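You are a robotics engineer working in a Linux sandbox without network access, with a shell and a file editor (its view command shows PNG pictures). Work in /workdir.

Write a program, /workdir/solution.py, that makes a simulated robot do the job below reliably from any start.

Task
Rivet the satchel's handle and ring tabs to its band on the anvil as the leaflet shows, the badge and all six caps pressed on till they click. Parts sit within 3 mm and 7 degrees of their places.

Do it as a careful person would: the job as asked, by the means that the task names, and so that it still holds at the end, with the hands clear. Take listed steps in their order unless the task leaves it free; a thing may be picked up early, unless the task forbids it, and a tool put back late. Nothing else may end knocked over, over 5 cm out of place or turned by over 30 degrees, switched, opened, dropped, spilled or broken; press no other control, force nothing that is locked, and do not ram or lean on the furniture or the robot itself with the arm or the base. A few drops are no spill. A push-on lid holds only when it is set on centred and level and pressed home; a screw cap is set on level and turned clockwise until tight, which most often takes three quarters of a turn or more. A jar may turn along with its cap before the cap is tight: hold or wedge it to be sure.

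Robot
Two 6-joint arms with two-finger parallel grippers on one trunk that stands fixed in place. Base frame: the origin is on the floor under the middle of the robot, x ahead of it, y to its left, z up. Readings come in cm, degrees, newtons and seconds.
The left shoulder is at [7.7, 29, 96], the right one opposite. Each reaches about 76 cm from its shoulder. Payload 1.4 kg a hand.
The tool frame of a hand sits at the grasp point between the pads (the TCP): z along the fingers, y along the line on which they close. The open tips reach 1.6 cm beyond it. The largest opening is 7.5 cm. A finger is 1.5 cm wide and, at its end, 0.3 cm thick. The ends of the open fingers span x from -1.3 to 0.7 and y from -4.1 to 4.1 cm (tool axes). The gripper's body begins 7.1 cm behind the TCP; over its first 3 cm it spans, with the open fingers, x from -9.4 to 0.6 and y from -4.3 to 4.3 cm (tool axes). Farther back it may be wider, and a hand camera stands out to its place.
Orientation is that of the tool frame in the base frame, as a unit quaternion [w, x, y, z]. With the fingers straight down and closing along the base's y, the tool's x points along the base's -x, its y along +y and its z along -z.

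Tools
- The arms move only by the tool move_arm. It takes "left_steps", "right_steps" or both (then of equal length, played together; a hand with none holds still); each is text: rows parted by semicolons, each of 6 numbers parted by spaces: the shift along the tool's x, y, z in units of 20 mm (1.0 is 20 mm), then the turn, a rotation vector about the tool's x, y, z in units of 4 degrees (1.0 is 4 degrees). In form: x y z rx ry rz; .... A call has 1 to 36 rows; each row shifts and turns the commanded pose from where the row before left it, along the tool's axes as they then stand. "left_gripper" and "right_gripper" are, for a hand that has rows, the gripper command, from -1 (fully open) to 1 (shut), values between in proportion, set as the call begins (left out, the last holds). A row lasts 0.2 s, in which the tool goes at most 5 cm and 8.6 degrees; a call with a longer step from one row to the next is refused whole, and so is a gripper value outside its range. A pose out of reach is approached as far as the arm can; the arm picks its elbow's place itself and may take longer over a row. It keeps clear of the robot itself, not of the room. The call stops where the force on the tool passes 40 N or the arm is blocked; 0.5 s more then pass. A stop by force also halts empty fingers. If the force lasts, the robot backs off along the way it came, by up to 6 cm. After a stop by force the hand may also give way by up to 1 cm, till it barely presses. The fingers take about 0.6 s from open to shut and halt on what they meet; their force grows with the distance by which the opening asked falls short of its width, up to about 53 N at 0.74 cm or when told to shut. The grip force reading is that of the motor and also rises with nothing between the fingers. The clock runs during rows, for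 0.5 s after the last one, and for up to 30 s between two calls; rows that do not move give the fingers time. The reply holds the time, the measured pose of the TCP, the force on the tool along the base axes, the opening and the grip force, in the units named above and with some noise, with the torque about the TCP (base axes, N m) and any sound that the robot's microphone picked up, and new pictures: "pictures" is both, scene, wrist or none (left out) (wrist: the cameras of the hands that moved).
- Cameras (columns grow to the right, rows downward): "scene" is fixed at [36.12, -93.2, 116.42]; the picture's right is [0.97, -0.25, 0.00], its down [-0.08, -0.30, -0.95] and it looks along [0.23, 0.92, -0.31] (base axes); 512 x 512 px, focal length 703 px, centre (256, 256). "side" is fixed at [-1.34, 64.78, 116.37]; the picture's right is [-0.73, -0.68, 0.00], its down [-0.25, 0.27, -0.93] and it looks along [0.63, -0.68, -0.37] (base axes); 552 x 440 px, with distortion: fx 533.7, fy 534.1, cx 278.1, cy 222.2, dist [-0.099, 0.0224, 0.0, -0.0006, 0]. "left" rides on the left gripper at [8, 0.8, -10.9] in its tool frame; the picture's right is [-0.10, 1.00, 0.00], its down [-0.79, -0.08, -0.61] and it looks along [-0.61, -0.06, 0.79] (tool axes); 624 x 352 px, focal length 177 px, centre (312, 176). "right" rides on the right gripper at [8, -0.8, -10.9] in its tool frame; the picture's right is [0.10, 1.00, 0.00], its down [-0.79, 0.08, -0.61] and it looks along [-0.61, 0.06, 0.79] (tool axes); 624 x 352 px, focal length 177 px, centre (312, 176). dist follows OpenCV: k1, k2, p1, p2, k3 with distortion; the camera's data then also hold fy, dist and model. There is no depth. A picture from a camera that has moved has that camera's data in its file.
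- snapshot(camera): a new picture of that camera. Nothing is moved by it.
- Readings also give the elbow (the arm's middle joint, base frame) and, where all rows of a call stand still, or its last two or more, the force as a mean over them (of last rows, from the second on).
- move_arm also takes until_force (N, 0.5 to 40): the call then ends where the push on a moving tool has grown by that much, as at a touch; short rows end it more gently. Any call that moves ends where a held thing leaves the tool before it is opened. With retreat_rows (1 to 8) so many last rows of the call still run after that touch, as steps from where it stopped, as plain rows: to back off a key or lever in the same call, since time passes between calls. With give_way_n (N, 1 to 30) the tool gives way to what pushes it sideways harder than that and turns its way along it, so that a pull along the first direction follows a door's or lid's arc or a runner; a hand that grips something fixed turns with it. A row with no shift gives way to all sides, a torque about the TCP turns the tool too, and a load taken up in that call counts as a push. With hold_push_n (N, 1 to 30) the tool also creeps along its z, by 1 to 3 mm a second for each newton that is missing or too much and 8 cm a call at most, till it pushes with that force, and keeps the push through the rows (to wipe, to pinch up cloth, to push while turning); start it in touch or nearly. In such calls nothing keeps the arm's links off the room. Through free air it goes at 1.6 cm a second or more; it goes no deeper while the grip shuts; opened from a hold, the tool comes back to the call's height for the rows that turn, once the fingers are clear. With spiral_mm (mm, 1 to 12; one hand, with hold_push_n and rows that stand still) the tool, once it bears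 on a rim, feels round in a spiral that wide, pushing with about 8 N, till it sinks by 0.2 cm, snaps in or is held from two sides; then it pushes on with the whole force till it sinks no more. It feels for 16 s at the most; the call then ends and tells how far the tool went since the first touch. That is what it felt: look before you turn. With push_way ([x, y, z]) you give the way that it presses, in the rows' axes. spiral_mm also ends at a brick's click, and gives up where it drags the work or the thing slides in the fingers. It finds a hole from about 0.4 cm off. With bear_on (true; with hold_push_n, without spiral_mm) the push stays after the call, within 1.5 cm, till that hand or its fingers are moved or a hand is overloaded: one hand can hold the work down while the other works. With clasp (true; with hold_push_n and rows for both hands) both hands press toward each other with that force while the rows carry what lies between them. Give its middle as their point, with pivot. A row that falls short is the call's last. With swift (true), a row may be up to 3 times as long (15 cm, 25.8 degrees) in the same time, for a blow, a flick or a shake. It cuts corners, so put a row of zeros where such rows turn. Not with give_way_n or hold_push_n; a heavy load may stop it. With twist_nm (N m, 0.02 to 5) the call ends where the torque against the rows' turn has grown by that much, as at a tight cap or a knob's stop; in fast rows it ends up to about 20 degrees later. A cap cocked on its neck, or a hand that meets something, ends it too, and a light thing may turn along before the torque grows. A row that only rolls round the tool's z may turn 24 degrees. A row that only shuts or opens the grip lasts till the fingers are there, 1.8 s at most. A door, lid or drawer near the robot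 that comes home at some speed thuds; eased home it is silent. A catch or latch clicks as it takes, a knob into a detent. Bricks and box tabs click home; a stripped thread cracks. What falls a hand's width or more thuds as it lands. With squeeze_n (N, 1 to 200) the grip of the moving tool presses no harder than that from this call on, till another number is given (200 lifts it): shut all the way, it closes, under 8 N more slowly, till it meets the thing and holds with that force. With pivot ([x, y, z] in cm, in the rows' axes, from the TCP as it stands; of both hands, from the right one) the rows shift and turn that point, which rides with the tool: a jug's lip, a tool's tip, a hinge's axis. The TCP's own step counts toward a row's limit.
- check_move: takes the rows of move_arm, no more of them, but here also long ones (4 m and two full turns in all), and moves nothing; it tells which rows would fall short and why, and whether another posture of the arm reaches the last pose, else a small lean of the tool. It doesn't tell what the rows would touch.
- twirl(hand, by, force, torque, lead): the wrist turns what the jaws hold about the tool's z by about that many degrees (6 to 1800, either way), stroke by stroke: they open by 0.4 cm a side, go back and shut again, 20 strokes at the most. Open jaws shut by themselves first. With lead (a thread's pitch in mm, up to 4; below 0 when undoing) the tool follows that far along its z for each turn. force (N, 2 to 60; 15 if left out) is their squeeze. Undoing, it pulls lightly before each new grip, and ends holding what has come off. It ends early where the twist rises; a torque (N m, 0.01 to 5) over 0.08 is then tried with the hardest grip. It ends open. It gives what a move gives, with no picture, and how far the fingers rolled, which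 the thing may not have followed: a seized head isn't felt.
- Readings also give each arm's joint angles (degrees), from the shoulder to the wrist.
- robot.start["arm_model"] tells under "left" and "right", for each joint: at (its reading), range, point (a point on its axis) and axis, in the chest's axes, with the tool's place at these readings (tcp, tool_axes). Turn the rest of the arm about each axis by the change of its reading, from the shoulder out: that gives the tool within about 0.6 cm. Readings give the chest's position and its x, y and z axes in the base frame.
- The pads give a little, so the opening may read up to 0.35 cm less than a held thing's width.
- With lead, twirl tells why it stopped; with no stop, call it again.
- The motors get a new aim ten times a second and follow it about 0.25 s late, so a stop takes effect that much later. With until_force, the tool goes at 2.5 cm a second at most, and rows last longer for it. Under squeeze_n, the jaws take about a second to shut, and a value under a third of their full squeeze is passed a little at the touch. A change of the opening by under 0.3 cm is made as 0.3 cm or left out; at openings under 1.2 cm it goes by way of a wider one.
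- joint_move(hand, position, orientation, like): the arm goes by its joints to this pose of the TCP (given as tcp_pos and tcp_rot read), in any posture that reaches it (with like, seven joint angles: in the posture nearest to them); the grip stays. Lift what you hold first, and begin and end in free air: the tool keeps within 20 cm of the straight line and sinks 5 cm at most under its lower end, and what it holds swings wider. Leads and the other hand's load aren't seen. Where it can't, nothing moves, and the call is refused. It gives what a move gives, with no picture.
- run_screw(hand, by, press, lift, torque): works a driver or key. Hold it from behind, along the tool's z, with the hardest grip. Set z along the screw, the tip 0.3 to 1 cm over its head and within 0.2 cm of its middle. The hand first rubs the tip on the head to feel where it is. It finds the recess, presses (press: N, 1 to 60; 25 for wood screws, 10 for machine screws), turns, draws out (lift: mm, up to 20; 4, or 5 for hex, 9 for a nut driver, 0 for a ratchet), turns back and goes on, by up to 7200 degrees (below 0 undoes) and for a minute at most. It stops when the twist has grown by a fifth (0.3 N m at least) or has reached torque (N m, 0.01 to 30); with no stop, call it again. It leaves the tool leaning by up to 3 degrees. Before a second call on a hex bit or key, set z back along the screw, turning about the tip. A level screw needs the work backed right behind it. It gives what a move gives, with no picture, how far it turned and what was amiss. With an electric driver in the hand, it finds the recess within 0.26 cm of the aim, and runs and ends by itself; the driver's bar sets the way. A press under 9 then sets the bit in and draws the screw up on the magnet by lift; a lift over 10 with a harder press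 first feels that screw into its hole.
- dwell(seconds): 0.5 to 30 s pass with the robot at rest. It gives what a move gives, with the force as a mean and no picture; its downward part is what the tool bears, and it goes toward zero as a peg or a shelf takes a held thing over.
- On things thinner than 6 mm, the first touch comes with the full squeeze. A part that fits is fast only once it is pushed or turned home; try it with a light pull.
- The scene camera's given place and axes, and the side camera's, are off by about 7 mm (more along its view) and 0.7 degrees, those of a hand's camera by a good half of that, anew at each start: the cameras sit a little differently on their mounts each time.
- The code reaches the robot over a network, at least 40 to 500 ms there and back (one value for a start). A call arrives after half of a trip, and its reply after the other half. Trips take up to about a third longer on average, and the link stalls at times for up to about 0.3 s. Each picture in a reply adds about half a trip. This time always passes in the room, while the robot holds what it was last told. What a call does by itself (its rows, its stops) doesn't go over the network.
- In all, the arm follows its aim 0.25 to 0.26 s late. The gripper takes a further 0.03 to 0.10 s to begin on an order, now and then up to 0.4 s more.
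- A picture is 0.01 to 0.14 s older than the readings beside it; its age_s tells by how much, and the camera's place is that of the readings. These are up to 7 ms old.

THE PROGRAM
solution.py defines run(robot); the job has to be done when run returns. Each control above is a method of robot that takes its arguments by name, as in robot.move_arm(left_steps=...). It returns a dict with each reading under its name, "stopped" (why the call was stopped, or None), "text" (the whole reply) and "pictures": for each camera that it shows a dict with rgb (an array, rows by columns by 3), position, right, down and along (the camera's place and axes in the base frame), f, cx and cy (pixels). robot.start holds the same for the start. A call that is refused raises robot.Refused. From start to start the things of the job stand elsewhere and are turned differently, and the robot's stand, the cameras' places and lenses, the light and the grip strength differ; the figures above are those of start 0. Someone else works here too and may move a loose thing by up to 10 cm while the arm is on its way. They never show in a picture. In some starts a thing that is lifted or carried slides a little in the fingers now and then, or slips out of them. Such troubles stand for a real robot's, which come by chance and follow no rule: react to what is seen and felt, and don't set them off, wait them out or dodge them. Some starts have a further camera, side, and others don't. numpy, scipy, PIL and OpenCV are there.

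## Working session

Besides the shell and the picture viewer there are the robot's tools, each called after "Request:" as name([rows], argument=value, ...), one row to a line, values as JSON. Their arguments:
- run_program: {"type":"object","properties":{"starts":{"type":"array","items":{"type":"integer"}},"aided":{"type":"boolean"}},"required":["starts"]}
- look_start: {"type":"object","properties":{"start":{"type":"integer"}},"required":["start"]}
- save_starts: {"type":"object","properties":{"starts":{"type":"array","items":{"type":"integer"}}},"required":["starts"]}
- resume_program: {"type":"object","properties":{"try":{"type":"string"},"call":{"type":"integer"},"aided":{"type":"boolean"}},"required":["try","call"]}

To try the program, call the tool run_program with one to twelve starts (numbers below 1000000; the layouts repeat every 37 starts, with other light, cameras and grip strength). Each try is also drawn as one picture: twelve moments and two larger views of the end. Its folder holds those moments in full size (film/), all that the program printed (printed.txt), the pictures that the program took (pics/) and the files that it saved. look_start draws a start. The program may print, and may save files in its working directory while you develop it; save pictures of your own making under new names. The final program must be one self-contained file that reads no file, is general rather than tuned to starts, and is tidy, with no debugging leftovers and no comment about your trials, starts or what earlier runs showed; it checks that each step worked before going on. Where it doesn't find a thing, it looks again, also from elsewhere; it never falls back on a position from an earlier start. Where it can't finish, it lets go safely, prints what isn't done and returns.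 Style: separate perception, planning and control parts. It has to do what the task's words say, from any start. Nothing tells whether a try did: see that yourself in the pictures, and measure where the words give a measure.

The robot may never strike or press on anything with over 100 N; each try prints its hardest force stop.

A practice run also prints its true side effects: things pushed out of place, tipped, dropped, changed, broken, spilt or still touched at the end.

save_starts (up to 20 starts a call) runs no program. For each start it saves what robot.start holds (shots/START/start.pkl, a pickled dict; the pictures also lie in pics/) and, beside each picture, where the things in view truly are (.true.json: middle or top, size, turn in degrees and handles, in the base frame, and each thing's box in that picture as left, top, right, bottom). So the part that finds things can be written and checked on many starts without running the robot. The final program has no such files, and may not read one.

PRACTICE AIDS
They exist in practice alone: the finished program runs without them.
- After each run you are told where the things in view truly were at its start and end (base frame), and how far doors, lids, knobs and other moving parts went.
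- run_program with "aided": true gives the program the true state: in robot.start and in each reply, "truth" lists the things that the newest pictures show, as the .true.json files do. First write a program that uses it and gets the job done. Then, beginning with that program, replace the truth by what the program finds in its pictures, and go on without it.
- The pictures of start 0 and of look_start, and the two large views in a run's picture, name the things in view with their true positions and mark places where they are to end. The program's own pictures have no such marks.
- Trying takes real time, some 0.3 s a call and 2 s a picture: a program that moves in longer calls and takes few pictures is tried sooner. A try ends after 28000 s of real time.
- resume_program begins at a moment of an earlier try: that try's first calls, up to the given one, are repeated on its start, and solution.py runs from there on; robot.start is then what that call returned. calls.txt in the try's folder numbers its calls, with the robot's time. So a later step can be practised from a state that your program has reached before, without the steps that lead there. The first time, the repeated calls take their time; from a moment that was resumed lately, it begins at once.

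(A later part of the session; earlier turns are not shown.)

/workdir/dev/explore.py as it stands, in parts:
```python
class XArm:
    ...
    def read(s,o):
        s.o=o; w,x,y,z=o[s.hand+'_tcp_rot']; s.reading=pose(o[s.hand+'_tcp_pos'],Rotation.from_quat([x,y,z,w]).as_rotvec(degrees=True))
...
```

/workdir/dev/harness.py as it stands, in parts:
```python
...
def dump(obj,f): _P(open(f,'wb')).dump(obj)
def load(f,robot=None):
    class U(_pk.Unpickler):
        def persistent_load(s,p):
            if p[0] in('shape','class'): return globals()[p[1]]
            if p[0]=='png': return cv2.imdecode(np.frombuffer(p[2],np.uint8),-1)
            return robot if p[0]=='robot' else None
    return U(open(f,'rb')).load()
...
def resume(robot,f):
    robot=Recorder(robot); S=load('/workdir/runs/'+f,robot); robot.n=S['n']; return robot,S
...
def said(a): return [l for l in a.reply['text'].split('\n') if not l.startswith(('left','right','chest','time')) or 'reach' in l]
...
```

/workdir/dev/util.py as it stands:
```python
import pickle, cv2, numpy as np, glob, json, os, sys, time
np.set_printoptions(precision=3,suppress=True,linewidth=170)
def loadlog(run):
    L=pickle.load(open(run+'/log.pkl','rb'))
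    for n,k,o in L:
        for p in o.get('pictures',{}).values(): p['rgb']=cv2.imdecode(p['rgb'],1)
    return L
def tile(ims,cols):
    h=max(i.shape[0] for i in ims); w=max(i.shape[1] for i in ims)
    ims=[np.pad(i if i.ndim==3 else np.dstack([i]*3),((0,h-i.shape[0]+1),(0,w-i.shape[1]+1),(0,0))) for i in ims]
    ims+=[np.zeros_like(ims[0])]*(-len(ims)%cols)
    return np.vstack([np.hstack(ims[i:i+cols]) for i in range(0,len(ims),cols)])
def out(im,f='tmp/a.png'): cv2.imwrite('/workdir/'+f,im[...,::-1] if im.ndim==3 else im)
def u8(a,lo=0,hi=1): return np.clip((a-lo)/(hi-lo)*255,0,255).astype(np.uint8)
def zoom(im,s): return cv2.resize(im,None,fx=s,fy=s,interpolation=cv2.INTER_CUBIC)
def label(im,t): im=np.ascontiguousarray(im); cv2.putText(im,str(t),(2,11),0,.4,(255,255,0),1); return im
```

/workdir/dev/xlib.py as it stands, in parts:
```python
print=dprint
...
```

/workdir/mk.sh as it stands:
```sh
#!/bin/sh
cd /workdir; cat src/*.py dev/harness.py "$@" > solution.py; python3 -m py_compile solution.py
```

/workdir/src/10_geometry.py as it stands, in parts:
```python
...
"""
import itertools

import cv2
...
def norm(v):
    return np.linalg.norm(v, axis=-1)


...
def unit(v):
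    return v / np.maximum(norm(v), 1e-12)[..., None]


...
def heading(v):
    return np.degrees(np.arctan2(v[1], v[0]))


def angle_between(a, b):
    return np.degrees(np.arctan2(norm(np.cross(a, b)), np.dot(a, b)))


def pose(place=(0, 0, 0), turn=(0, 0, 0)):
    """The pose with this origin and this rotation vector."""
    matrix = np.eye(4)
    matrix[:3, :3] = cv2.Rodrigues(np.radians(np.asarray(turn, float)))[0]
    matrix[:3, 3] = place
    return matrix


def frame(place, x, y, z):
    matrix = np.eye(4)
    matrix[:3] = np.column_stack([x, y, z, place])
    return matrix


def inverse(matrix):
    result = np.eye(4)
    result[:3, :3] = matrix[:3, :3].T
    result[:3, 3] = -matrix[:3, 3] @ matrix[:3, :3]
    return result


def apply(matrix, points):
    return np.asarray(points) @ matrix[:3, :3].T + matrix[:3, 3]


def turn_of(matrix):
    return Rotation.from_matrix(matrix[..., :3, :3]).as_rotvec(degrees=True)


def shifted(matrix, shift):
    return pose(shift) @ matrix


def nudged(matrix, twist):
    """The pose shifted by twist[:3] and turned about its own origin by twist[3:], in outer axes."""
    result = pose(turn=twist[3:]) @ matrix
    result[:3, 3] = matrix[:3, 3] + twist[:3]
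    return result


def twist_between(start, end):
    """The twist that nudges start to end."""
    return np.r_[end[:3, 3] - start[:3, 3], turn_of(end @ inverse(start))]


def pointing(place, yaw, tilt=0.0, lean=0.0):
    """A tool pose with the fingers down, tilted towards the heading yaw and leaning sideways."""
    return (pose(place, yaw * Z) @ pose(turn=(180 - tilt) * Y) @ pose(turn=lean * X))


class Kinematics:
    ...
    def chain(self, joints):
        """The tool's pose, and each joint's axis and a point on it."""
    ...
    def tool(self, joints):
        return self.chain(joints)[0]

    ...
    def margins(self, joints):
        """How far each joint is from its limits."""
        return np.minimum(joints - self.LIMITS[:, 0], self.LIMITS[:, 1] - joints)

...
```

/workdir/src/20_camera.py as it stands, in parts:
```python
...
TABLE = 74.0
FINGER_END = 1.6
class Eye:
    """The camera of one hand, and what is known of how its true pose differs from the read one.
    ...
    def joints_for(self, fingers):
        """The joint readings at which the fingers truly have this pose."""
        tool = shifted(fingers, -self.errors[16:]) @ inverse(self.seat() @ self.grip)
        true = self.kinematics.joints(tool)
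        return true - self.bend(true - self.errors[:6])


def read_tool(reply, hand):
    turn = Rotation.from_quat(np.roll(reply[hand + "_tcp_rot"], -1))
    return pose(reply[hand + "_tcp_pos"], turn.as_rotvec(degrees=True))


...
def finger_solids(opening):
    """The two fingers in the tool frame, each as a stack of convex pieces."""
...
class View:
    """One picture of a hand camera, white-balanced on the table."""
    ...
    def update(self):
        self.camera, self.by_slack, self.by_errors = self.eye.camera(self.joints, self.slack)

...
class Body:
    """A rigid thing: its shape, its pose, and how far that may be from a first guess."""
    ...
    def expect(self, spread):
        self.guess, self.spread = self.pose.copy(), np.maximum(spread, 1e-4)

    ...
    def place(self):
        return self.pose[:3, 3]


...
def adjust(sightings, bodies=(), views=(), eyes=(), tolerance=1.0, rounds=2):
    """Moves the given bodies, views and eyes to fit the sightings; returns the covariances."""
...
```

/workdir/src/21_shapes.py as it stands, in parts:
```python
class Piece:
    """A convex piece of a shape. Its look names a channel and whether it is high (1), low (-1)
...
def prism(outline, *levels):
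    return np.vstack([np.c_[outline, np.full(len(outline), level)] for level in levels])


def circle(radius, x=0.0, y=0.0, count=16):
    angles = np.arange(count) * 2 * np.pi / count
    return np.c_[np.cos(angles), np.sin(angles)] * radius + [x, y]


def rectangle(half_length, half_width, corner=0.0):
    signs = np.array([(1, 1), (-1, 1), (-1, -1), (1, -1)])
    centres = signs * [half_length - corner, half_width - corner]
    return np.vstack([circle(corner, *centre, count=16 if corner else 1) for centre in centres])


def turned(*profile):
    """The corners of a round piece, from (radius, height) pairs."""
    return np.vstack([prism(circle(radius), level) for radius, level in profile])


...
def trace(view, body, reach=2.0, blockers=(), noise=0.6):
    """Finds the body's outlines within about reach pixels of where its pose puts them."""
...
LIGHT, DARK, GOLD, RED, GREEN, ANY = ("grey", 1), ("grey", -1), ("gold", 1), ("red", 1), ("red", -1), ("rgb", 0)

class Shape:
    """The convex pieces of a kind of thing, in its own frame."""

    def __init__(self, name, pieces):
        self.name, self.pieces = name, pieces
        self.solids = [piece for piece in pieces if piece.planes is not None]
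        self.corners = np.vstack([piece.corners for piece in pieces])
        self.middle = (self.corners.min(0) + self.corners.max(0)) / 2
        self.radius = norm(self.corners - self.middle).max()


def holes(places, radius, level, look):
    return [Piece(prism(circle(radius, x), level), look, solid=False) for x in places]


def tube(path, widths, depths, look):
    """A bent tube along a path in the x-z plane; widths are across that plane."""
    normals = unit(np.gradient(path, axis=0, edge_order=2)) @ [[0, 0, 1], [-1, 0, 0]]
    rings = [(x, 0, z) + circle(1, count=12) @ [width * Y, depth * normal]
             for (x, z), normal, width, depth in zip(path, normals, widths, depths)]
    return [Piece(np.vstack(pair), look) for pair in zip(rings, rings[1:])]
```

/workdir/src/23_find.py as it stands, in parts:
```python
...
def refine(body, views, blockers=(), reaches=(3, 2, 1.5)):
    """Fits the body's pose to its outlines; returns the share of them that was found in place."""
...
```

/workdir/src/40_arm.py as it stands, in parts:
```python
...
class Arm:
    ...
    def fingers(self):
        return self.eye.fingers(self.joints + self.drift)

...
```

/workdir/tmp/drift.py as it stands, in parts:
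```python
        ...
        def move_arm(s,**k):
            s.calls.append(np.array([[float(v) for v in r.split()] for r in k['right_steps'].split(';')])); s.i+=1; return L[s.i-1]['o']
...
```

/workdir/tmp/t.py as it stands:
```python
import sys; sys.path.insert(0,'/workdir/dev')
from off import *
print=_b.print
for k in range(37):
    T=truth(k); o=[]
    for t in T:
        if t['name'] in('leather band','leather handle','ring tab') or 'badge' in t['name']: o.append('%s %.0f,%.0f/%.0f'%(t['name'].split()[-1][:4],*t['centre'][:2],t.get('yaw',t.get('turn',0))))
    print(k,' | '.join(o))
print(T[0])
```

```bash
cd /workdir && echo "print=_b.print" >> dev/off.py && sed -i '/^print=_b.print/d' tmp/t.py && python3 tmp/t.py
```

```text
0 band 54,23/10 | hand 70,3/72 | tab 40,13/-160 | tab 58,6/96
1 band 38,33/-16 | hand 54,6/-79 | tab 28,15/175 | tab 37,18/-143
2 band 51,27/-11 | hand 60,9/99 | tab 44,45/173 | tab 30,2/-156
3 band 48,31/-6 | hand 64,-5/89 | tab 28,-10/38 | tab 43,20/164
4 band 46,18/-12 | hand 60,-13/90 | tab 30,-32/86 | tab 36,8/-14
5 band 57,24/-20 | hand 71,5/102 | tab 43,7/167 | tab 63,0/175
6 band 40,38/-11 | hand 57,13/58 | tab 35,24/-113 | tab 36,7/-45
7 band 46,33/12 | hand 64,0/94 | tab 58,16/52 | tab 36,23/-38
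8 band 43,36/18 | hand 53,-2/-74 | tab 32,18/-43 | tab 32,26/101
9 band 42,34/7 | hand 56,14/-89 | tab 64,21/132 | tab 59,-2/-59
10 band 40,16/-3 | hand 57,-2/110 | tab 33,-7/-130 | tab 34,1/100
11 band 43,28/6 | hand 58,0/-90 | tab 65,-6/126 | tab 69,8/149
12 band 48,32/-13 | hand 54,12/-97 | tab 37,13/-92 | tab 30,-15/151
13 band 34,29/-24 | hand 51,8/93 | tab 62,5/71 | tab 27,10/-90
14 band 49,32/-14 | hand 59,9/-83 | tab 38,-2/132 | tab 43,6/-120
15 band 40,30/4 | hand 56,9/-95 | tab 61,25/120 | tab 34,12/37 | badg 38,-4/-69 | rest 38,-4/-69
16 band 30,29/-10 | hand 49,6/101 | tab 31,9/-30 | tab 21,13/29
17 band 40,32/5 | hand 63,5/87 | tab 53,12/35 | tab 31,-8/64
18 band 39,29/-29 | hand 49,-5/-87 | tab 33,5/62 | tab 26,-8/62
19 band 39,19/-2 | hand 52,-3/-90 | tab 35,-4/65 | tab 60,-11/153 | badg 27,-4/-95
20 band 41,38/-9 | hand 58,1/100 | tab 36,23/63 | tab 41,16/-1
21 band 41,19/15 | hand 48,-4/-27 | tab 31,-17/-63 | tab 66,-2/57
22 band 47,25/6 | hand 57,-13/65 | tab 58,2/135 | tab 58,10/-151
23 band 38,30/-22 | hand 54,11/-42 | tab 26,-11/-20 | tab 57,-8/-114
24 band 34,30/-10 | hand 47,9/-81 | tab 40,46/-29 | tab 21,19/-177
25 band 67,20/-44 | hand 44,7/39 | tab 56,9/-147 | tab 64,-9/-98 | badg 48,-2/-141 | rest 48,-2/-141
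26 band 46,31/4 | hand 59,10/-90 | tab 39,18/4 | tab 40,9/-63
27 band 55,15/-3 | hand 73,-7/-108 | tab 40,-17/-157 | tab 41,-30/-36
28 band 50,21/-18 | hand 67,-2/84 | tab 60,6/-109 | tab 45,5/-79
29 band 45,29/14 | hand 59,-3/-103 | tab 49,47/121 | tab 30,4/93
30 band 38,31/-3 | hand 51,12/-103 | tab 30,22/12 | tab 28,15/-27
31 band 58,28/14 | hand 71,10/-87 | tab 64,-1/87 | tab 66,7/86
32 band 43,32/0 | hand 59,10/-89 | tab 35,21/-86 | tab 68,9/-149
33 band 39,23/-7 | hand 63,4/93 | tab 36,9/-126 | tab 29,7/-113
34 band 34,18/-15 | hand 52,-18/94 | tab 50,-3/63 | tab 45,-10/-84
35 band 43,16/16 | hand 55,-17/92 | tab 54,3/5 | tab 64,-21/-95
36 band 37,29/13 | hand 57,4/94 | tab 26,-6/113 | tab 30,20/27
{'name': 'stiffening strip', 'centre': [35.6, 35.8, 76.1], 'size': [26.8, 2.8, 0.2], 'yaw': 13.0, 'tilt': 0, 'foot_top_z': [76.0, 76.1], 'box': [394, 40, 411, 169]}
```

```bash
cd /workdir && python3 - <<'E'
s=open('src/22_parts.py').read()
s='''

# The things of the job, each with its origin in the middle of its underside.
POST_PLACES = np.array([-12.1, -9.6, -7.5, 7.5, 9.6, 12.1])  # along the anvil
ANVIL_PLATE, ANVIL_TOP, BLOCK_TOP, RACK_TOP, STAND_TOP = 0.8, 2.5, 1.2, 2.0, 1.42
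DIMPLE_DEPTH, POST_HEAD, POST_LENGTH, STRIP_THICKNESS, BAND_THICKNESS, FOOT_THICKNESS = 0.1, 0.13, 1.5, 0.15, 0.3, 0.35
RING = 1.58  # from a tab's hole, which is its origin, to its ring

ANVIL = Shape("anvil", [
    Piece(prism(rectangle(14.87, 3.19, 0.1), 0, 0.6), DARK),
    Piece(prism(rectangle(14.09, 1.12), 0.6, ANVIL_TOP)),
    Piece(prism(rectangle(14.09, 1.12, 0.15), ANVIL_TOP), LIGHT, solid=False),
    *(Piece(prism(circle(0.36, x, y), 0.9), LIGHT, solid=False) for x in (-13.6, 13.6) for y in (-2.2, 2.2))])
BLOCK = Shape("rivet block", [Piece(prism(rectangle(6, 8, 0.2), 0, BLOCK_TOP), RED)])
RACK = Shape("rack", [
    Piece(prism(rectangle(8.9, 6.5), 0, 0.55), RED),
    *(Piece(prism(rectangle(0.45, 6.2) + (x, 0), 0.55, RACK_TOP), ANY) for x in (-5.55, 5.55))])
STAND = Shape("badge stand", [
    Piece(prism(rectangle(2.41, 1.81), 0, 0.37), RED), Piece(prism(rectangle(0.6, 0.5), 0.37, STAND_TOP))])
STRIP = Shape("strip", [
    Piece(prism(rectangle(13.4, 1.39, 0.6), 0, STRIP_THICKNESS), ANY),
    *holes(POST_PLACES, 0.285, STRIP_THICKNESS, ANY)])
BAND = Shape("band", [
    Piece(prism(rectangle(14.2, 2.03, 1.05), 0, BAND_THICKNESS), RED),
    *holes(POST_PLACES, 0.28, BAND_THICKNESS, DARK), *holes((-1.1, 1.1), 0.2, BAND_THICKNESS, DARK)])
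BADGE = Shape("badge", [
    Piece(np.vstack([prism(circle(1, count=24) * (1.96, 0.88), 0, 0.34),
                     prism(circle(1, count=24) * (1.43, 0.64), 0.66)]), GOLD),
    Piece(prism(circle(1, count=4) * (1.05, 0.45), 0.5), GREEN, solid=False)])
POST = Shape("post", [
    Piece(turned((0.53, 0), (0.53, POST_HEAD)), GOLD),
    Piece(turned((0.18, 0.05), (0.18, 1.36), (0.11, POST_LENGTH)), GOLD)])
CAP = Shape("cap", [Piece(turned((0.57, 0), (0.57, 0.65), (0.48, 0.8), (0.3, 0.89), (0.05, 0.93)), GOLD)])


def handle_pieces():
    run = np.linspace(-1, 1, 15)
    swell = np.cos(run * np.pi / 2)
    path = np.c_[6.26 * run + 0.49 * np.sin(run * np.pi), 4.46 * swell]
    feet = [Piece(prism(rectangle(2.49, 1.17, 0.6) + (x, 0), 0, FOOT_THICKNESS), DARK) for x in (-8.09, 8.09)]
    return [*feet, *holes(POST_PLACES[1:5], 0.28, FOOT_THICKNESS, ANY), *tube(path, 0.475 + 0.385 * swell, DARK)]


def tab_pieces():
    bow = np.radians(np.linspace(0, 180, 9))
    path = np.vstack([(1.33, 0.41), np.c_[1.33 * np.cos(bow), 1.53 + 1.3 * np.sin(bow)], (-1.33, 0.41)])
    ring = [Piece(apply(pose(RING * X, 90 * Z), piece.corners), GOLD) for piece in tube(path, [0.17] * 11, GOLD)]
    roll = Piece(apply(pose((RING, 0, 0.43), 90 * X), prism(circle(0.43), -1, 1)), DARK)
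    plate = Piece(prism(rectangle(1.26, 1.0, 0.4) + (0.34, 0), 0, FOOT_THICKNESS), DARK)
    return [plate, *holes([0], 0.28, FOOT_THICKNESS, ANY), roll, *ring]


HANDLE, TAB = Shape("handle", handle_pieces()), Shape("ring tab", tab_pieces())
'''
open('dev/old_parts.py','w').write(open('src/22_parts.py').read())
open('src/22_parts.py','w').write(s)
s=open('src/21_shapes.py').read()
a=s.index('def tube(')
s=s[:a]+'''def tube(path, radii, look):
    """A bent tube along a path in the x-z plane."""
    normals = unit(np.gradient(path, axis=0, edge_order=2)) @ [[0, 0, 1], [-1, 0, 0]]
    rings = [(x, 0, z) + circle(radius, count=12) @ [Y, normal]
             for (x, z), normal, radius in zip(path, normals, radii)]
    return [Piece(np.vstack(pair), look) for pair in zip(rings, rings[1:])]
'''
s=s.replace('''        self.radius = norm(self.corners - self.middle).max()
''','''        self.radius = norm(self.corners - self.middle).max()
        self.edges = np.vstack([edge_points(piece.corners) for piece in self.solids])

    def distance(self, points):
        """Roughly how far the nearest of the points is from the shape; below zero inside it."""
        points = points[np.all((points > self.corners.min(0) - 1.5) & (points < self.corners.max(0) + 1.5), 1)]
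        return min((points @ piece.planes[:, :3].T + piece.planes[:, 3]).max(1).min(initial=1.5)
                   for piece in self.solids)
''')
s=s.replace('''class Shape:''','''def edge_points(corners, spacing=0.3):
    """Points along the edges of a convex piece."""
    solid = ConvexHull(corners)
    points = [corners[solid.vertices]]
    for face, (triangle, neighbours) in enumerate(zip(solid.simplices, solid.neighbors)):
        for opposite, other in enumerate(neighbours):
            if face < other and solid.equations[face, :3] @ solid.equations[other, :3] < 0.999:
                start, end = corners[np.delete(triangle, opposite)]
                points.append(np.linspace(start, end, int(norm(end - start) / spacing) + 2)[1:-1])
    points = np.vstack(points)
    return points[np.unique((points / (0.7 * spacing)).round(), axis=0, return_index=True)[1]]


class Shape:''')
open('src/21_shapes.py','w').write(s)
s=open('src/10_geometry.py').read()
s=s.replace('import itertools\n','import functools\nimport itertools\n')
open('src/10_geometry.py','w').write(s)
E
cat > src/30_plan.py <<'E'


# =============================================================================================
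# Planning
# =============================================================================================

TIP_CORNERS = np.array([-0.52, 0.7])  # the x of the two corners of a finger's tip


class Grasp:
    """A pose of the fingers on a part, the width that they hold, and how far they open for it."""

    def __init__(self, fingers, width, opening, cost=0.0):
        self.fingers, self.width, self.opening, self.cost = fingers, width, opening, cost


def pinch(point, yaw, tilt, pad_x, pad_height=0.0, lean=0.0):
    """The pose of fingers that have this point of their pads at the given point."""
    return pointing(point, yaw, tilt, lean) @ pose((-pad_x, 0, pad_height - FINGER_END))


def pinch_down_to(level, along, yaw, tilt, lean=0.0):
    """The pose of fingers whose lowest corner is on this level, beside the given x."""
    pad_x = 0.1 + 0.25 * np.clip(tilt / 15, -1, 1)
    rise = np.max((TIP_CORNERS - pad_x) * np.sin(np.radians(tilt)))
    return pinch((along, 0, level + rise), yaw, tilt, pad_x, 0, lean)


def tilt_cost(tilt):
    return ((tilt - 5) / 30) ** 2


@functools.cache
def grasps_of(shape):
    """The ways to hold a part for putting it in its place."""
    tilts, round_about = np.arange(-15, 46, 5), np.arange(0, 360, 15)
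    if shape is POST:
        return [Grasp(pinch_down_to(0.38, 0, yaw, tilt), 0.36, 1.8, tilt_cost(tilt))
                for yaw in round_about for tilt in tilts]
    if shape is CAP:
        return [Grasp(pinch_down_to(0.14, 0, yaw, tilt), 1.14, 2.3, tilt_cost(tilt))
                for yaw in round_about for tilt in tilts]
    if shape in (STRIP, BAND):
        width = np.ptp(shape.corners[:, 1])
        return [Grasp(pinch_down_to(-0.45, along, yaw, tilt), width, width + 1.4, tilt_cost(tilt) + (along / 5) ** 2)
                for yaw in (0, 180) for tilt in tilts for along in np.arange(-11, 11.1)]
    if shape is HANDLE:
        return [Grasp(pinch((0, 0, 4.46), yaw, tilt, 0, 0.9, lean), 1.72, 3.6, tilt_cost(tilt) + (lean / 20) ** 2)
                for yaw in (0, 180) for tilt in tilts for lean in np.arange(-45, 46, 7.5)]
    if shape is TAB:
        return ([Grasp(pinch((RING, 0, 1.7), yaw, tilt, 0.1), 0.34, 1.8, tilt_cost(tilt))
                 for yaw in (-90, 90) for tilt in tilts]
                + [Grasp(pinch_down_to(0.45, RING, yaw, tilt), 3.0, 4.4, 1 + tilt_cost(tilt))
                   for yaw in (0, 180) for tilt in tilts])
    return [Grasp(pinch_down_to(-0.12, 0, yaw, tilt), width, width + 1.4, cost + tilt_cost(tilt))
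            for yaws, width, cost in (((0, 180), 1.76, 0), ((-90, 90), 3.92, 3)) for yaw in yaws for tilt in tilts]


@functools.cache
def gripper(opening, sign):
    """The gripper with its camera, in the tool frame."""
    body = itertools.product((-9.4, 1.0), (-4.6, 4.6), (-7.1, -16))
    camera = itertools.product((7.6, 10.0), (-0.8 * sign - 1.2, -0.8 * sign + 1.2), (-10.4, -13.6))
    return Shape("gripper", [Piece(corners) for corners in (*finger_solids(opening), list(body), list(camera))])


def clearance(kinematics, fingers, opening, obstacles):
    """The least gap between the gripper and the obstacles, up to 1.5 cm."""
    hand = gripper(round(opening, 1), kinematics.sign)
    edges = apply(fingers, hand.edges)
    gap = 1.5
    for body in obstacles:
        near = edges[norm(edges - apply(body.pose, body.shape.middle)) < body.shape.radius + 1.5]
        if len(near):
            gap = min(gap, body.shape.distance(apply(inverse(body.pose), near)),
                      hand.distance(apply(inverse(fingers) @ body.pose, body.shape.edges)))
    return gap


def strain(eye, fingers):
    """How awkward each of these poses is for the arm; infinite where it is out of reach."""
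    kinematics = eye.kinematics
    cost = 0
    for rise in (0, 2.5):
        joints = kinematics.joints(shifted(fingers, rise * Z - eye.errors[16:])) - eye.errors[:6]
        room = kinematics.margins(joints) - [5, 5, 16, 4, 4, 4]
        cost = cost + np.where(room.min(-1) > 0, np.sum(np.maximum(1 - room / [15, 15, 40, 15, 15, 15], 0) ** 2
                                                        * [1, 1, 2.5, 1, 1, 1], -1), np.inf)
    corners = gripper(2.0, kinematics.sign).corners
    heights = fingers[..., 2, :3] @ corners.T + fingers[..., 2, 3:] - TABLE
    wanted = np.interp(FINGER_END - corners[:, 2], (0, 6), (0.08, 0.45))
    return np.where(np.all(heights > wanted, -1), cost, np.inf)


class Transfer:
    """One carry of a part: the hand, its grasp, and the pose at which it lets go."""

    def __init__(self, eye, grasp, goal, cost):
        self.eye, self.grasp, self.goal, self.cost = eye, grasp, goal, cost


def transfers(eyes, start, goals, grasps, obstacles, goal_costs=0):
    """Yields the ways to carry a part from start to one of the goals, about the best first."""
    crowdings = {}

    def crowding(eye, fingers, opening):
        key = eye.hand, opening, fingers.round(2).tobytes()
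        if key not in crowdings:
            gap = min(clearance(eye.kinematics, shifted(fingers, rise * Z), opening, obstacles) for rise in (0, 1.2))
            crowdings[key] = 6 * max(1 - gap / 0.6, 0) ** 2 if gap > 0.02 else np.inf
        return crowdings[key]

    options = []
    for eye in eyes:
        holds = np.array([grasp.fingers for grasp in grasps])
        costs = strain(eye, start @ holds) + [grasp.cost for grasp in grasps]
        usable = np.flatnonzero(np.isfinite(costs))
        costs = costs[usable] + strain(eye, np.array(goals)[:, None] @ holds[usable]) + np.reshape(goal_costs, (-1, 1))
        options += [(costs[k, j], eye, grasps[usable[j]], goals[k]) for k, j in np.argwhere(np.isfinite(costs))]
    options.sort(key=lambda option: option[0])
    waiting = []
    for cost, eye, grasp, goal in options:
        while waiting and waiting[-1].cost <= cost:
            yield waiting.pop()
        cost += crowding(eye, start @ grasp.fingers, grasp.opening)
        if np.isfinite(cost):
            cost += crowding(eye, goal @ grasp.fingers, grasp.width + 0.3)
        if np.isfinite(cost):
            waiting = sorted([*waiting, Transfer(eye, grasp, goal, cost)], key=lambda transfer: -transfer.cost)
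    yield from reversed(waiting)
E
cat > tmp/t.py <<'E'
import sys; sys.path.insert(0,'/workdir/dev')
from off import *
import pickle
S=load('/workdir/runs/011_start4/state.pkl'); eyes=[a.eye for a in S['A'].values()]
for e in eyes: print(e.errors); e.errors[:]=0
print([(s.name,len(s.edges)) for s in (ANVIL,BLOCK,RACK,HANDLE,TAB,POST,CAP,BAND,gripper(2.0,1))])
def desc(t,sh):
    if t is None: return 'NONE'
    G=t.grasp.fingers; return '%s c%.1f tilt%3.0f x%4.1f w%.1f'%(t.eye.hand[0],t.cost,angle_between(G[:3,2],-Z),G[0,3],t.grasp.width)
for ax,ay in ((43,5),(48,-5),(52,10),(55,-5),(57.5,0),(57.5,10),(62,0)):
    an=Body(ANVIL,pose((ax,ay,74),90*Z)); top=an.pose@pose(2.5*Z); t0=time.time()
    posts=[Body(POST,top@pose((u,0,-.1))) for u in POST_PLACES]
    def best(sh,goals,obs): return next(transfers(eyes,goals[0],goals,grasps_of(sh),obs),None)
    print('anvil',ax,ay)
    print(' strip',desc(best(STRIP,[top],[an]+posts),0),' band',desc(best(BAND,[top@pose(.15*Z)],[an]+posts),0))
    band=Body(BAND,top@pose(.15*Z)); L=top@pose(.45*Z); obs=[an,band]+posts
    tabs=[Body(TAB,L@pose(12.1*X)),Body(TAB,L@pose(-12.1*X,180*Z))]
    print(' tabs',[desc(best(TAB,[t.pose],obs),0) for t in tabs],'badge',desc(best(BADGE,[L@pose(.3*Z)],obs),0),'handle',desc(best(HANDLE,[L],obs+tabs),0))
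    obs+=tabs+[Body(HANDLE,L)]
    caps=[Body(CAP,L@pose((u,0,.35))) for u in POST_PLACES]
    o=[]
    for c,p in zip(caps,posts):
        others=[b for b in obs if b is not p]+[d for d in caps if d is not c]
        G=[Grasp(g.fingers,g.width,g.width+.3,g.cost) for g in grasps_of(CAP)]
        t=next(transfers(eyes,c.pose,[c.pose],G,others),None)
        o.append('NONE' if t is None else '%s az%d t%d g%.2f'%(t.eye.hand[0],heading((c.pose@t.grasp.fingers)[:3,1])-90,angle_between(t.grasp.fingers[:3,2],-Z),clearance(t.eye.kinematics,c.pose@t.grasp.fingers,1.44,others)))
    print(' caps',o,round(time.time()-t0,1))
E
python3 tmp/t.py
```

```text
[-0.27 -1.22  0.15 -1.3   0.11  1.87  0.02  0.01 -0.07  0.09  0.    0.11  0.01  0.1   0.18  0.13 -0.58 -0.02 -0.  ]
[-0.24 -0.81  0.5  -2.01  0.44  1.43  0.01 -0.04 -0.17 -0.19 -0.03  0.1   0.01  0.09 -0.04  0.03 -0.7   0.03  0.32]
[('anvil', 936), ('rivet block', 408), ('rack', 820), ('handle', 1346), ('ring tab', 336), ('post', 85), ('cap', 89), ('band', 428), ('gripper', 1612)]
anvil 43 5
 strip l c0.5 tilt  5 x-0.0 w2.8  band l c0.0 tilt  5 x-0.0 w4.1
 tabs ['l c0.0 tilt  5 x 1.6 w0.3', 'r c0.0 tilt  5 x 1.6 w0.3'] badge l c5.9 tilt  5 x-0.0 w1.8 handle l c0.0 tilt  5 x 0.1 w1.7
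 caps ['r az75 t9 g0.14', 'r az-15 t5 g0.14', 'r az-60 t5 g0.14', 'l az75 t5 g0.14', 'l az75 t5 g0.14', 'l az-75 t9 g0.14'] 9.3
anvil 48 -5
 strip r c0.7 tilt 15 x-1.1 w2.8  band r c0.2 tilt 15 x-1.1 w4.1
 tabs ['l c0.1 tilt 10 x 1.6 w0.3', 'r c0.0 tilt  5 x 1.6 w0.3'] badge r c6.1 tilt 20 x-0.2 w1.8 handle r c0.2 tilt 12 x-0.1 w1.7
 caps ['r az75 t9 g0.14', 'r az75 t5 g0.14', 'r az-60 t5 g0.14', 'l az-59 t20 g0.14', 'l az-30 t15 g0.14', 'l az-75 t15 g0.14'] 6.8
anvil 52 10
 strip l c1.0 tilt 20 x 1.2 w2.8  band l c0.5 tilt 25 x 1.4 w4.1
 tabs ['l c0.0 tilt 10 x 1.6 w0.3', 'r c0.5 tilt 25 x 1.6 w0.3'] badge l c6.5 tilt 25 x 0.4 w1.8 handle l c0.3 tilt 17 x 0.2 w1.7
 caps ['l az-75 t34 g0.14', 'r az45 t29 g0.14', 'l az-45 t25 g0.14', 'l az90 t0 g0.14', 'l az90 t5 g0.14', 'l az-105 t0 g0.14'] 4.7
anvil 55 -5
 strip r c2.9 tilt 45 x-1.9 w2.8  band r c2.4 tilt 45 x-1.9 w4.1
 tabs ['l c0.5 tilt 25 x 1.6 w0.3', 'r c0.2 tilt 20 x 1.6 w0.3'] badge r c8.5 tilt 45 x-0.9 w1.8 handle r c1.0 tilt 29 x-0.3 w1.7
 caps ['r az-240 t0 g0.14', 'r az14 t20 g0.14', 'r az59 t25 g0.14', 'l az-45 t29 g0.14', 'l az-30 t29 g0.14', 'r az30 t45 g0.14'] 3.1
anvil 57.5 0
 strip r c7.9 tilt 45 x-6.9 w2.8  band l c7.5 tilt 45 x 6.9 w4.1
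 tabs ['l c0.6 tilt 25 x 1.6 w0.3', 'r c0.6 tilt 25 x 1.6 w0.3'] badge r c10.6 tilt 40 x-0.0 w3.9 handle l c2.1 tilt 37 x 0.3 w1.7
 caps ['r az-30 t45 g0.14', 'r az14 t29 g0.14', 'r az45 t29 g0.14', 'l az-45 t29 g0.14', 'l az-15 t29 g0.14', 'l az30 t45 g0.14'] 1.7
anvil 57.5 10
 strip l c5.4 tilt 45 x 1.9 w2.8  band l c4.9 tilt 45 x 1.9 w4.1
 tabs ['l c0.4 tilt 20 x 1.6 w0.3', 'r c1.3 tilt 35 x 1.6 w0.3'] badge l c9.6 tilt 30 x-0.0 w3.9 handle l c1.1 tilt 29 x 0.3 w1.7
 caps ['l az-30 t45 g0.14', 'l az-30 t40 g0.14', 'r az30 t40 g0.14', 'l az-59 t29 g0.14', 'l az0 t25 g0.14', 'l az59 t40 g0.14'] 2.2
anvil 62 0
 strip NONE  band NONE
 tabs ['l c1.2 tilt 35 x 1.6 w0.3', 'r c1.2 tilt 35 x 1.6 w0.3'] badge r c12.7 tilt 45 x-0.0 w3.9 handle r c3.6 tilt 45 x-0.3 w1.7
 caps ['r az-15 t45 g0.14', 'r az45 t40 g0.14', 'r az14 t40 g0.14', 'l az-15 t40 g0.14', 'l az-45 t40 g0.14', 'l az14 t45 g0.14'] 0.8
```

```bash
cd /workdir && cat > src/40_arm.py <<'E'


# =============================================================================================
# Control
# =============================================================================================

SIDEWAYS = np.array([1, 1, 0, 0, 0, 0])


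class Arm:
    """Moves one arm. Targets are true poses of the fingers; the aim is what the motors are told."""

    COMPLIANCE = np.array([0.65, 0.65, 0.67, 4.9, 4.7, 4.7])  # degrees per N m
    TRAVEL_HEIGHT = TABLE + 12.0

    def __init__(self, robot, hand):
        self.robot, self.hand = robot, hand
        self.eye = Eye(hand, robot.start)
        self.kinematics = self.eye.kinematics
        self.drift = np.zeros(6)  # the slack of the joints in the latest picture
        self.clicks = 0
        self.note(robot.start)
        self.aim = self.kinematics.tool(self.joints)

    def note(self, reply):
        self.reply = reply
        self.joints = self.kinematics.joints(read_tool(reply, self.hand))
        self.opening = reply[self.hand + "_grip_width"]
        self.force = np.array(reply.get(self.hand + "_mean force", reply[self.hand + "_ft_force"]))
        self.clicks += "click" in reply.get("text", "")

    @property
    def fingers(self):
        return self.eye.fingers(self.joints + self.drift)

    def command(self, target):
        """The aim at which an arm without friction would have its fingers at the target."""
        return self.kinematics.tool(self.eye.joints_for(target) - self.drift)

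    def row(self, aim):
        """The row that takes the aim there, rounded as the robot rounds it."""
        step = inverse(self.aim) @ aim
        shift, turn = step[:3, 3].round(2), turn_of(step).round(2)
        if max(norm(shift), norm(turn)) < 0.025:
            return "0 0 0 0 0 0"
        self.aim = self.aim @ pose(shift, turn)
        return " ".join("%g" % value for value in np.r_[shift / 2, turn / 4])

    def play(self, aims, rest=2, opening=None, look=False, **options):
        """Plays the aims, one a row, and rests for some rows; tells whether all were played."""
        aims = [*aims, *[aims[-1] if aims else self.aim] * rest]
        if opening is not None:
            options[self.hand + "_gripper"] = float(np.clip(1 - opening / 3.75, -1, 1))
        for first in range(0, len(aims), 36):
            if look and first + 36 >= len(aims):
                options["pictures"] = "wrist"
            options[self.hand + "_steps"] = ";".join(self.row(aim) for aim in aims[first:first + 36])
            self.note(self.robot.move_arm(**options))
            if self.reply["stopped"] or "out of reach" in self.reply["text"]:
                self.follow()
                return False
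        return True

    def follow(self, gain=1.0):
        """Counts the aim as being where the arm is, so that later moves make up for its lag."""
        self.aim = nudged(self.aim, gain * twist_between(self.aim, self.kinematics.tool(self.joints)))

    def way(self, start, end, pace=3.0):
        """Aims that lead from start to end with all joints turning evenly; pace is in cm a row."""
        first, last = self.kinematics.joints(start), self.kinematics.joints(end)
        twist = twist_between(start, end)
        count = int(max(norm(twist[:3]) / pace, norm(twist[3:]) / 5.5, abs(last - first).max() / 5.5)) + 1
        return [self.kinematics.tool(first + (last - first) * (k + 1) / count) for k in range(count)]

    def line(self, start, end, pace=1.0):
        """Aims that lead from start to end in a straight line."""
        twist = twist_between(start, end)
        count = int(max(norm(twist[:3]) / pace, norm(twist[3:]) / 5)) + 1
        return [nudged(start, twist * (k + 1) / count) for k in range(count)]

    def raised(self, aim, height):
        """The aim lifted to at least this height, and drawn in if that is out of reach."""
        aim = shifted(aim, max(height - aim[2, 3], 0) * Z)
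        inward = unit((self.kinematics.base - aim[:3, 3]) * [1, 1, 0])
        for _ in range(40):
            if self.kinematics.joints(aim)[2] > 30:
                break
            aim = shifted(aim, 0.25 * inward)
        return aim

    def travel(self, target, height=TRAVEL_HEIGHT, **options):
        """Goes up, across and down to the target."""
        end = self.command(target)
        if norm(end[:2, 3] - self.aim[:2, 3]) < 1.5 and norm(turn_of(end @ inverse(self.aim))) < 8:
            return self.play(self.line(self.aim, end), **options)
        up, over = self.raised(self.aim, height), self.raised(end, height)
        across = [self.raised(aim, height) for aim in self.way(up, over)]
        return self.play(self.line(self.aim, up, 2.0) + across + self.line(over, end, 1.5), **options)

    def reach(self, target, gain=0.0, pace=0.5, **options):
        """Goes straight to the target, making up for this share of the present lag."""
        self.follow(gain)
        return self.play(self.line(self.aim, self.command(target), pace), **options)

    def lift(self, height, **options):
        return self.play(self.line(self.aim, shifted(self.aim, height * Z), 0.5), **options)

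    def grip(self, opening, squeeze=200, **options):
        """Shuts or opens the fingers and gives them time."""
        self.play([], rest=8 if opening == 0 else 4, opening=opening, squeeze_n=squeeze, **options)

    def pushing(self, target, point, force):
        """The aim at which the fingers stay at the target while they push down on a point."""
        joints = self.eye.joints_for(target) - self.drift
        _, axes, pivots = self.kinematics.chain(joints)
        torques = np.cross(axes, point - self.eye.errors[16:] - pivots) @ (-0.01 * force * Z)
        return self.kinematics.tool(joints + self.COMPLIANCE * torques)

    def view(self):
        if self.hand not in self.reply["pictures"]:
            self.note(self.robot.snapshot(camera=self.hand))
        return View(self.eye, self.reply)
E
cat > dev/xlib.py <<'E'
VV=[]
def TR(a,name,near):
    L=[t for t in a.reply.get('truth',[]) if name in t['name']]
    if not L: return None
    t=min(L,key=lambda t:norm(np.array(t['centre'])-near)); return t['centre'],t.get('yaw'),t.get('tilt')
class X3:
    def __init__(s,robot,S):
        s.robot=robot; s.S=S; s.A=S['A']; s.B=S['B']; s.R=S['R']; s.an=s.B[0]; s.top=s.an.pose@pose(ANVIL_TOP*Z); s.active=S.get('active')
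        for a in s.A.values(): a.clicks=getattr(a,'clicks',0)
    def save(s,f='state.pkl'): dump(dict(s.S,V=[],n=s.robot.n,active=s.active),f); print('saved',f,'call',s.robot.n)
    def world(s,but=()): return [b for b in s.B+s.R if b not in but and b.holder is None]
    def use(s,eye):
        if s.active not in(None,eye.hand):
            o=s.A[s.active]; o.travel(pointing((24,42*-o.kinematics.sign,98),20*-o.kinematics.sign))
        s.active=eye.hand; return s.A[eye.hand]
    def see(s,a,tag=''):
        v=a.view(); v.slack=a.drift*0.5; v.update()
        for r in (3,2,1.5): adjust([trace(v,s.an,r,s.B+s.R)],views=[v],tolerance=r/2.5)
        a.drift=v.slack.copy(); VV.append((tag,v)); return v
    def plan(s,b,goals,grasps=None):
        t=next(transfers([a.eye for a in s.A.values()],b.pose,goals,grasps or grasps_of(b.shape),s.world([b])),None)
        G=b.pose@t.grasp.fingers; print('PLAN',b.shape.name,t.eye.hand,'cost %.1f tilt %.0f az %.0f ->%.0f'%(t.cost,angle_between(G[:3,2],-Z),heading(G[:3,1])-90,heading((t.goal@t.grasp.fingers)[:3,1])-90),t.grasp.fingers[:3,3]); return t
    def pick(s,b,t,squeeze=30):
        a=s.use(t.eye); g=t.grasp; T=lambda h:shifted(b.pose@g.fingers,h*Z); vs=[]; rnd=b.shape in(POST,CAP); p0=b.pose.copy()
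        spread=(1,1,0.02,0,0,0 if rnd else 4)
        a.travel(T(3),opening=g.opening,look=True); vs.append(s.see(a,'hover'))
        b.expect(spread); q=refine(b,vs,s.world(),(6,4,3,2,1.5)); print(' hover q %.2f'%q,twist_between(p0,b.pose))
        a.reach(T(2),1); a.reach(T(1.3),.6,look=True); vs.append(s.see(a,'low')); q=refine(b,vs,s.world(),(2,1.5))
        a.reach(T(.6),.5); a.reach(T(0),.4)
        for k in range(3):
            e=twist_between(a.fingers,T(0))
            if abs(e[2])<.08 and norm(e[:2])<.15: break
            a.reach(T(0),.6)
        print(' at grasp q %.2f'%q,twist_between(p0,b.pose),'err',twist_between(a.fingers,T(0)),k)
        a.grip(0,squeeze,look=True); v=s.see(a,'shut')
        m=inverse(v.fingers)@b.pose; c=apply(m,(g.fingers[0,3],0,g.fingers[2,3])); m=shifted(m,-c[1]*Y); b.pose=v.fingers@m
        b.expect((.2,.2,.03,1,1,0 if rnd else 3)); q=refine(b,[v],s.world(),(3,2,1.5))
        b.pose=inverse(v.fingers)@b.pose; b.holder=a.eye
        print(' shut w',a.opening,'q %.2f'%q,'vs plan',twist_between(inverse(g.fingers),b.pose),said(a))
        a.lift(2.5,look=True); v=s.see(a,'lifted'); s.inhand(a,b,v); return a
    def inhand(s,a,b,v):
        p=b.pose.copy(); b.expect((.1,.1,.1,1.5,1.5,1.5) if b.shape in(POST,CAP) else (.2,.2,.2,2,2,2)); q=refine(b,[v],s.world(),(3,2,1.5)); print('  in hand q %.2f'%q,twist_between(p,b.pose),'w',a.opening)
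    def err(s,a,b,goal): return twist_between(goal,a.fingers@b.pose)
    def hover(s,a,b,goal,heights,looks):
        def T(h):
            F=shifted(goal,h*Z)@inverse(b.pose)
            if b.shape in(POST,CAP):
                F=shifted(goal,h*Z)@s.t.grasp.fingers; F=shifted(F,goal[:3,3]+h*Z-apply(F,b.place))
            return F
        a.travel(T(heights[0]),look=True); s.inhand(a,b,s.see(a,'over'))
        for k,h in enumerate(heights[1:]):
            a.reach(T(h),max(1/(k+1),.35),look=h in looks)
            if h in looks: s.inhand(a,b,s.see(a,'down%.1f'%h))
            print('  h',h,s.err(a,b,shifted(goal,h*Z)),'F',a.force)
        return T
    def release(s,a,b,extra=1.0):
        a.grip(s.t.grasp.width+extra,look=True); v=s.see(a,'open'); b.pose=v.fingers@b.pose; b.holder=None
        a.lift(3,look=True); return [v,s.see(a,'after')]
    def post(s,b,u):
        base=s.top@pose((u,0,-DIMPLE_DEPTH)); s.t=t=s.plan(b,[base@pose(turn=y*Z) for y in range(0,360,15)])
        a=s.pick(b,t); T=s.hover(a,b,t.goal,(2.5,1.6,1.1,.7,.4),(.7,))
        a.reach(T(-.15),.35); print('  touch',s.err(a,b,t.goal),a.force)
        c=a.aim; a.play([shifted(c,.16*(1-k/16)*np.array([np.cos(k*.9),np.sin(k*.9),0])) for k in range(17)]); print('  dither',s.err(a,b,t.goal),a.force)
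        vs=s.release(a,b); b.pose=t.goal.copy(); b.expect((.2,.2,.03,3,3,0)); q=refine(b,vs,s.world(),(2.5,2,1.5)); print(' RESULT q %.2f'%q,twist_between(t.goal,b.pose),TR(a,'post',b.place),t.goal[:3,3])
def fin(x):
    dump(VV,'views.pkl'); x.save()
E
cat > dev/x2.py <<'E'
def run(robot):
    robot,S=resume(robot,'011_start4/state.pkl'); x=X3(robot,S)
    x.R.append(Body(POST,pose((50.5,-26.6,74)),(1,1,0,0,0,0)))
    P=[b for b in x.R if b.shape is POST]; print([b.place for b in P])
    try:
        for b,u in zip(P,POST_PLACES[::-1]): x.post(b,u)
    finally: fin(x)
E
./mk.sh dev/xlib.py dev/x2.py
```

```text
(no output)
```

Request:
resume_program(try="011_start4", call=23, aided=true)

```text
start 4: the program crashed; ended at 258 s after 85 calls; force stops 0; side effects: none; picture: runs/018_start4/film.png
truly, at the start (base frame, cm): stiffening strip middle [47.9, 24.6, 76.1], turned -12.0 degrees; leather band middle [46.5, 18.0, 76.2], turned -12.0 degrees; rivet post middle [32.1, -9.2, 74.8], turned 42.0 degrees; rivet post middle [53.7, -29.2, 74.8], turned 164.0 degrees; rivet post middle [58.3, -28.6, 74.8], turned 136.0 degrees; rivet post middle [43.7, -26.7, 76.0], turned 90.0 degrees; rivet post middle [28.6, -22.9, 74.8], turned -14.0 degrees; rivet post middle [50.6, -26.6, 74.8], turned 11.0 degrees; leather handle middle [60.0, -12.8, 76.7], turned 90.0 degrees; ring tab middle [30.5, -31.5, 75.5], turned 86.0 degrees; ring tab middle [36.1, 8.5, 75.5], turned -14.0 degrees; rivet cap middle [40.2, -21.5, 74.5], turned -1.0 degrees; rivet cap middle [54.4, -13.8, 74.5], turned -117.0 degrees; rivet cap middle [34.0, -14.3, 74.5], turned 100.0 degrees; rivet cap middle [52.9, -23.0, 74.5], turned -72.0 degrees; rivet cap middle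 [37.5, -17.2, 74.5], turned 142.0 degrees
truly, at the end (base frame, cm): stiffening strip middle [47.9, 24.6, 76.1], turned -12.0 degrees; leather band middle [46.5, 18.0, 76.2], turned -12.0 degrees; rivet post middle [47.4, 6.1, 77.3], turned 76.0 degrees; rivet post middle [47.9, -15.3, 77.4], turned -150.0 degrees; rivet post middle [47.6, -13.5, 77.2], turned 57.0 degrees; rivet post middle [47.5, 3.6, 77.3], turned 60.0 degrees; rivet post middle [50.6, -26.6, 74.8], turned 11.0 degrees; leather handle middle [60.0, -12.8, 76.7], turned 90.0 degrees; ring tab middle [30.5, -31.5, 75.5], turned 86.0 degrees; ring tab middle [36.1, 8.5, 75.5], turned -14.0 degrees; rivet cap middle [40.2, -21.5, 74.5], turned -1.0 degrees; rivet cap middle [54.4, -13.8, 74.5], turned -117.0 degrees; rivet cap middle [34.0, -14.3, 74.5], turned 100.0 degrees; rivet cap middle [52.9, -23.0, 74.5], turned -72.0 degrees; rivet cap middle [37.5, -17.2, 74.5], turned 142.0 degrees; rivet cap middle [37.0, -2.7, 74.5], turned 33.0 degrees
.01 -0.06 -0.07 -0.32  0.2   0.12] F [-0.4  -0.45  0.09]
  h 1.1 [ 0.13 -0.    0.13 -0.28 -0.06 -0.34] F [-0.07  0.09  0.52]
  in hand q 0.00 [0. 0. 0. 0. 0. 0.] w 0.33
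  h 0.7 [-0.06 -0.05 -0.08 -0.3   0.54 -0.28] F [-1.4  -0.6   0.56]
  h 0.4 [-0.09  0.01 -0.11 -0.38  0.33 -0.28] F [0.5  0.28 0.22]
  touch [-0.04  0.03  0.17 -0.27  0.28 -0.27] [-2.   -0.63  1.54]
  dither [-0.1  -0.01 -0.03 -0.38  0.33 -0.28] [-0.09 -0.23  1.62]
 RESULT q 0.91 [ 0.05 -0.1  -0.   -3.52 -1.23 -0.  ] ([47.6, -13.5, 77.2], 57.0, 0) [ 47.44 -13.54  76.4 ]
PLAN post right cost 2.2 tilt 25 az -15 ->60 [-0.35  0.09  2.13]
 hover q 1.00 [-0.36 -0.2  -0.   -0.    0.    0.  ]
 at grasp q 0.98 [-0.39 -0.18 -0.   -0.    0.    0.  ] err [ 0.06  0.11  0.04  0.09  0.1  -0.19] 0
 shut w 0.33 q 0.00 vs plan [-0.11  0.1  -0.21 -0.12  0.1   0.14] []
  in hand q 0.00 [0. 0. 0. 0. 0. 0.] w 0.33
  in hand q 0.00 [0. 0. 0. 0. 0. 0.] w 0.33
  h 1.6 [ 0.04 -0.03  0.17 -0.19  0.11 -0.07] F [-0.24  0.25  0.28]
  h 1.1 [ 0.01  0.02  0.09 -0.18  0.11 -0.07] F [-0.7  -0.36  0.33]
  in hand q 0.00 [0. 0. 0. 0. 0. 0.] w 0.33
  h 0.7 [-0.08  0.06  0.1   0.3   0.08  0.19] F [0.01 0.02 0.46]
  h 0.4 [-0.09  0.    0.01 -0.02  0.14  0.26] F [ 0.29 -0.18  0.22]
  touch [ 0.05  0.08  0.29  0.26 -0.18 -0.13] [-1.16 -0.31  2.69]
  dither [ 0.19  0.12  0.32  0.4  -0.36 -0.25] [-0.55 -0.08  2.27]
 RESULT q 0.87 [ 0.44  0.31  0.02 -1.1   3.33  0.01] ([47.9, -15.3, 77.4], -150.0, 0) [ 47.44 -15.64  76.4 ]
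saved state.pkl call 108
Traceback (most recent call last):
  File "solution.py", line 1283, in run
    for b,u in zip(P,POST_PLACES[::-1]): x.post(b,u)
                                         ~~~~~~^^^^^
  File "solution.py", line 1271, in post
    base=s.top@pose((u,0,-DIMPLE_DEPTH)); s.t=t=s.plan(b,[base@pose(turn=y*Z) for y in range(0,360,15)])
                                                ~~~~~~^^^^^^^^^^^^^^^^^^^^^^^^^^^^^^^^^^^^^^^^^^^^^^^^^^
  File "solution.py", line 1233, in plan
    G=b.pose@t.grasp.fingers; print('PLAN',b.shape.name,t.eye.hand,'cost %.1f tilt %.0f az %.0f ->%.0f'%(t.cost,angle_between(G[:3,2],-Z),heading(G[:3,1])-90,heading((t.goal@t.grasp.fingers)[:3,1])-90),t.grasp.fingers[:3,3]); return t
             ^^^^^^^
AttributeError: 'NoneType' object has no attribute 'grasp'
```

```bash
cd /workdir; cat runs/018_start4/dev.txt | grep -v '  h [12]'
```

```text
cat: runs/018_start4/dev.txt: No such file or directory
```

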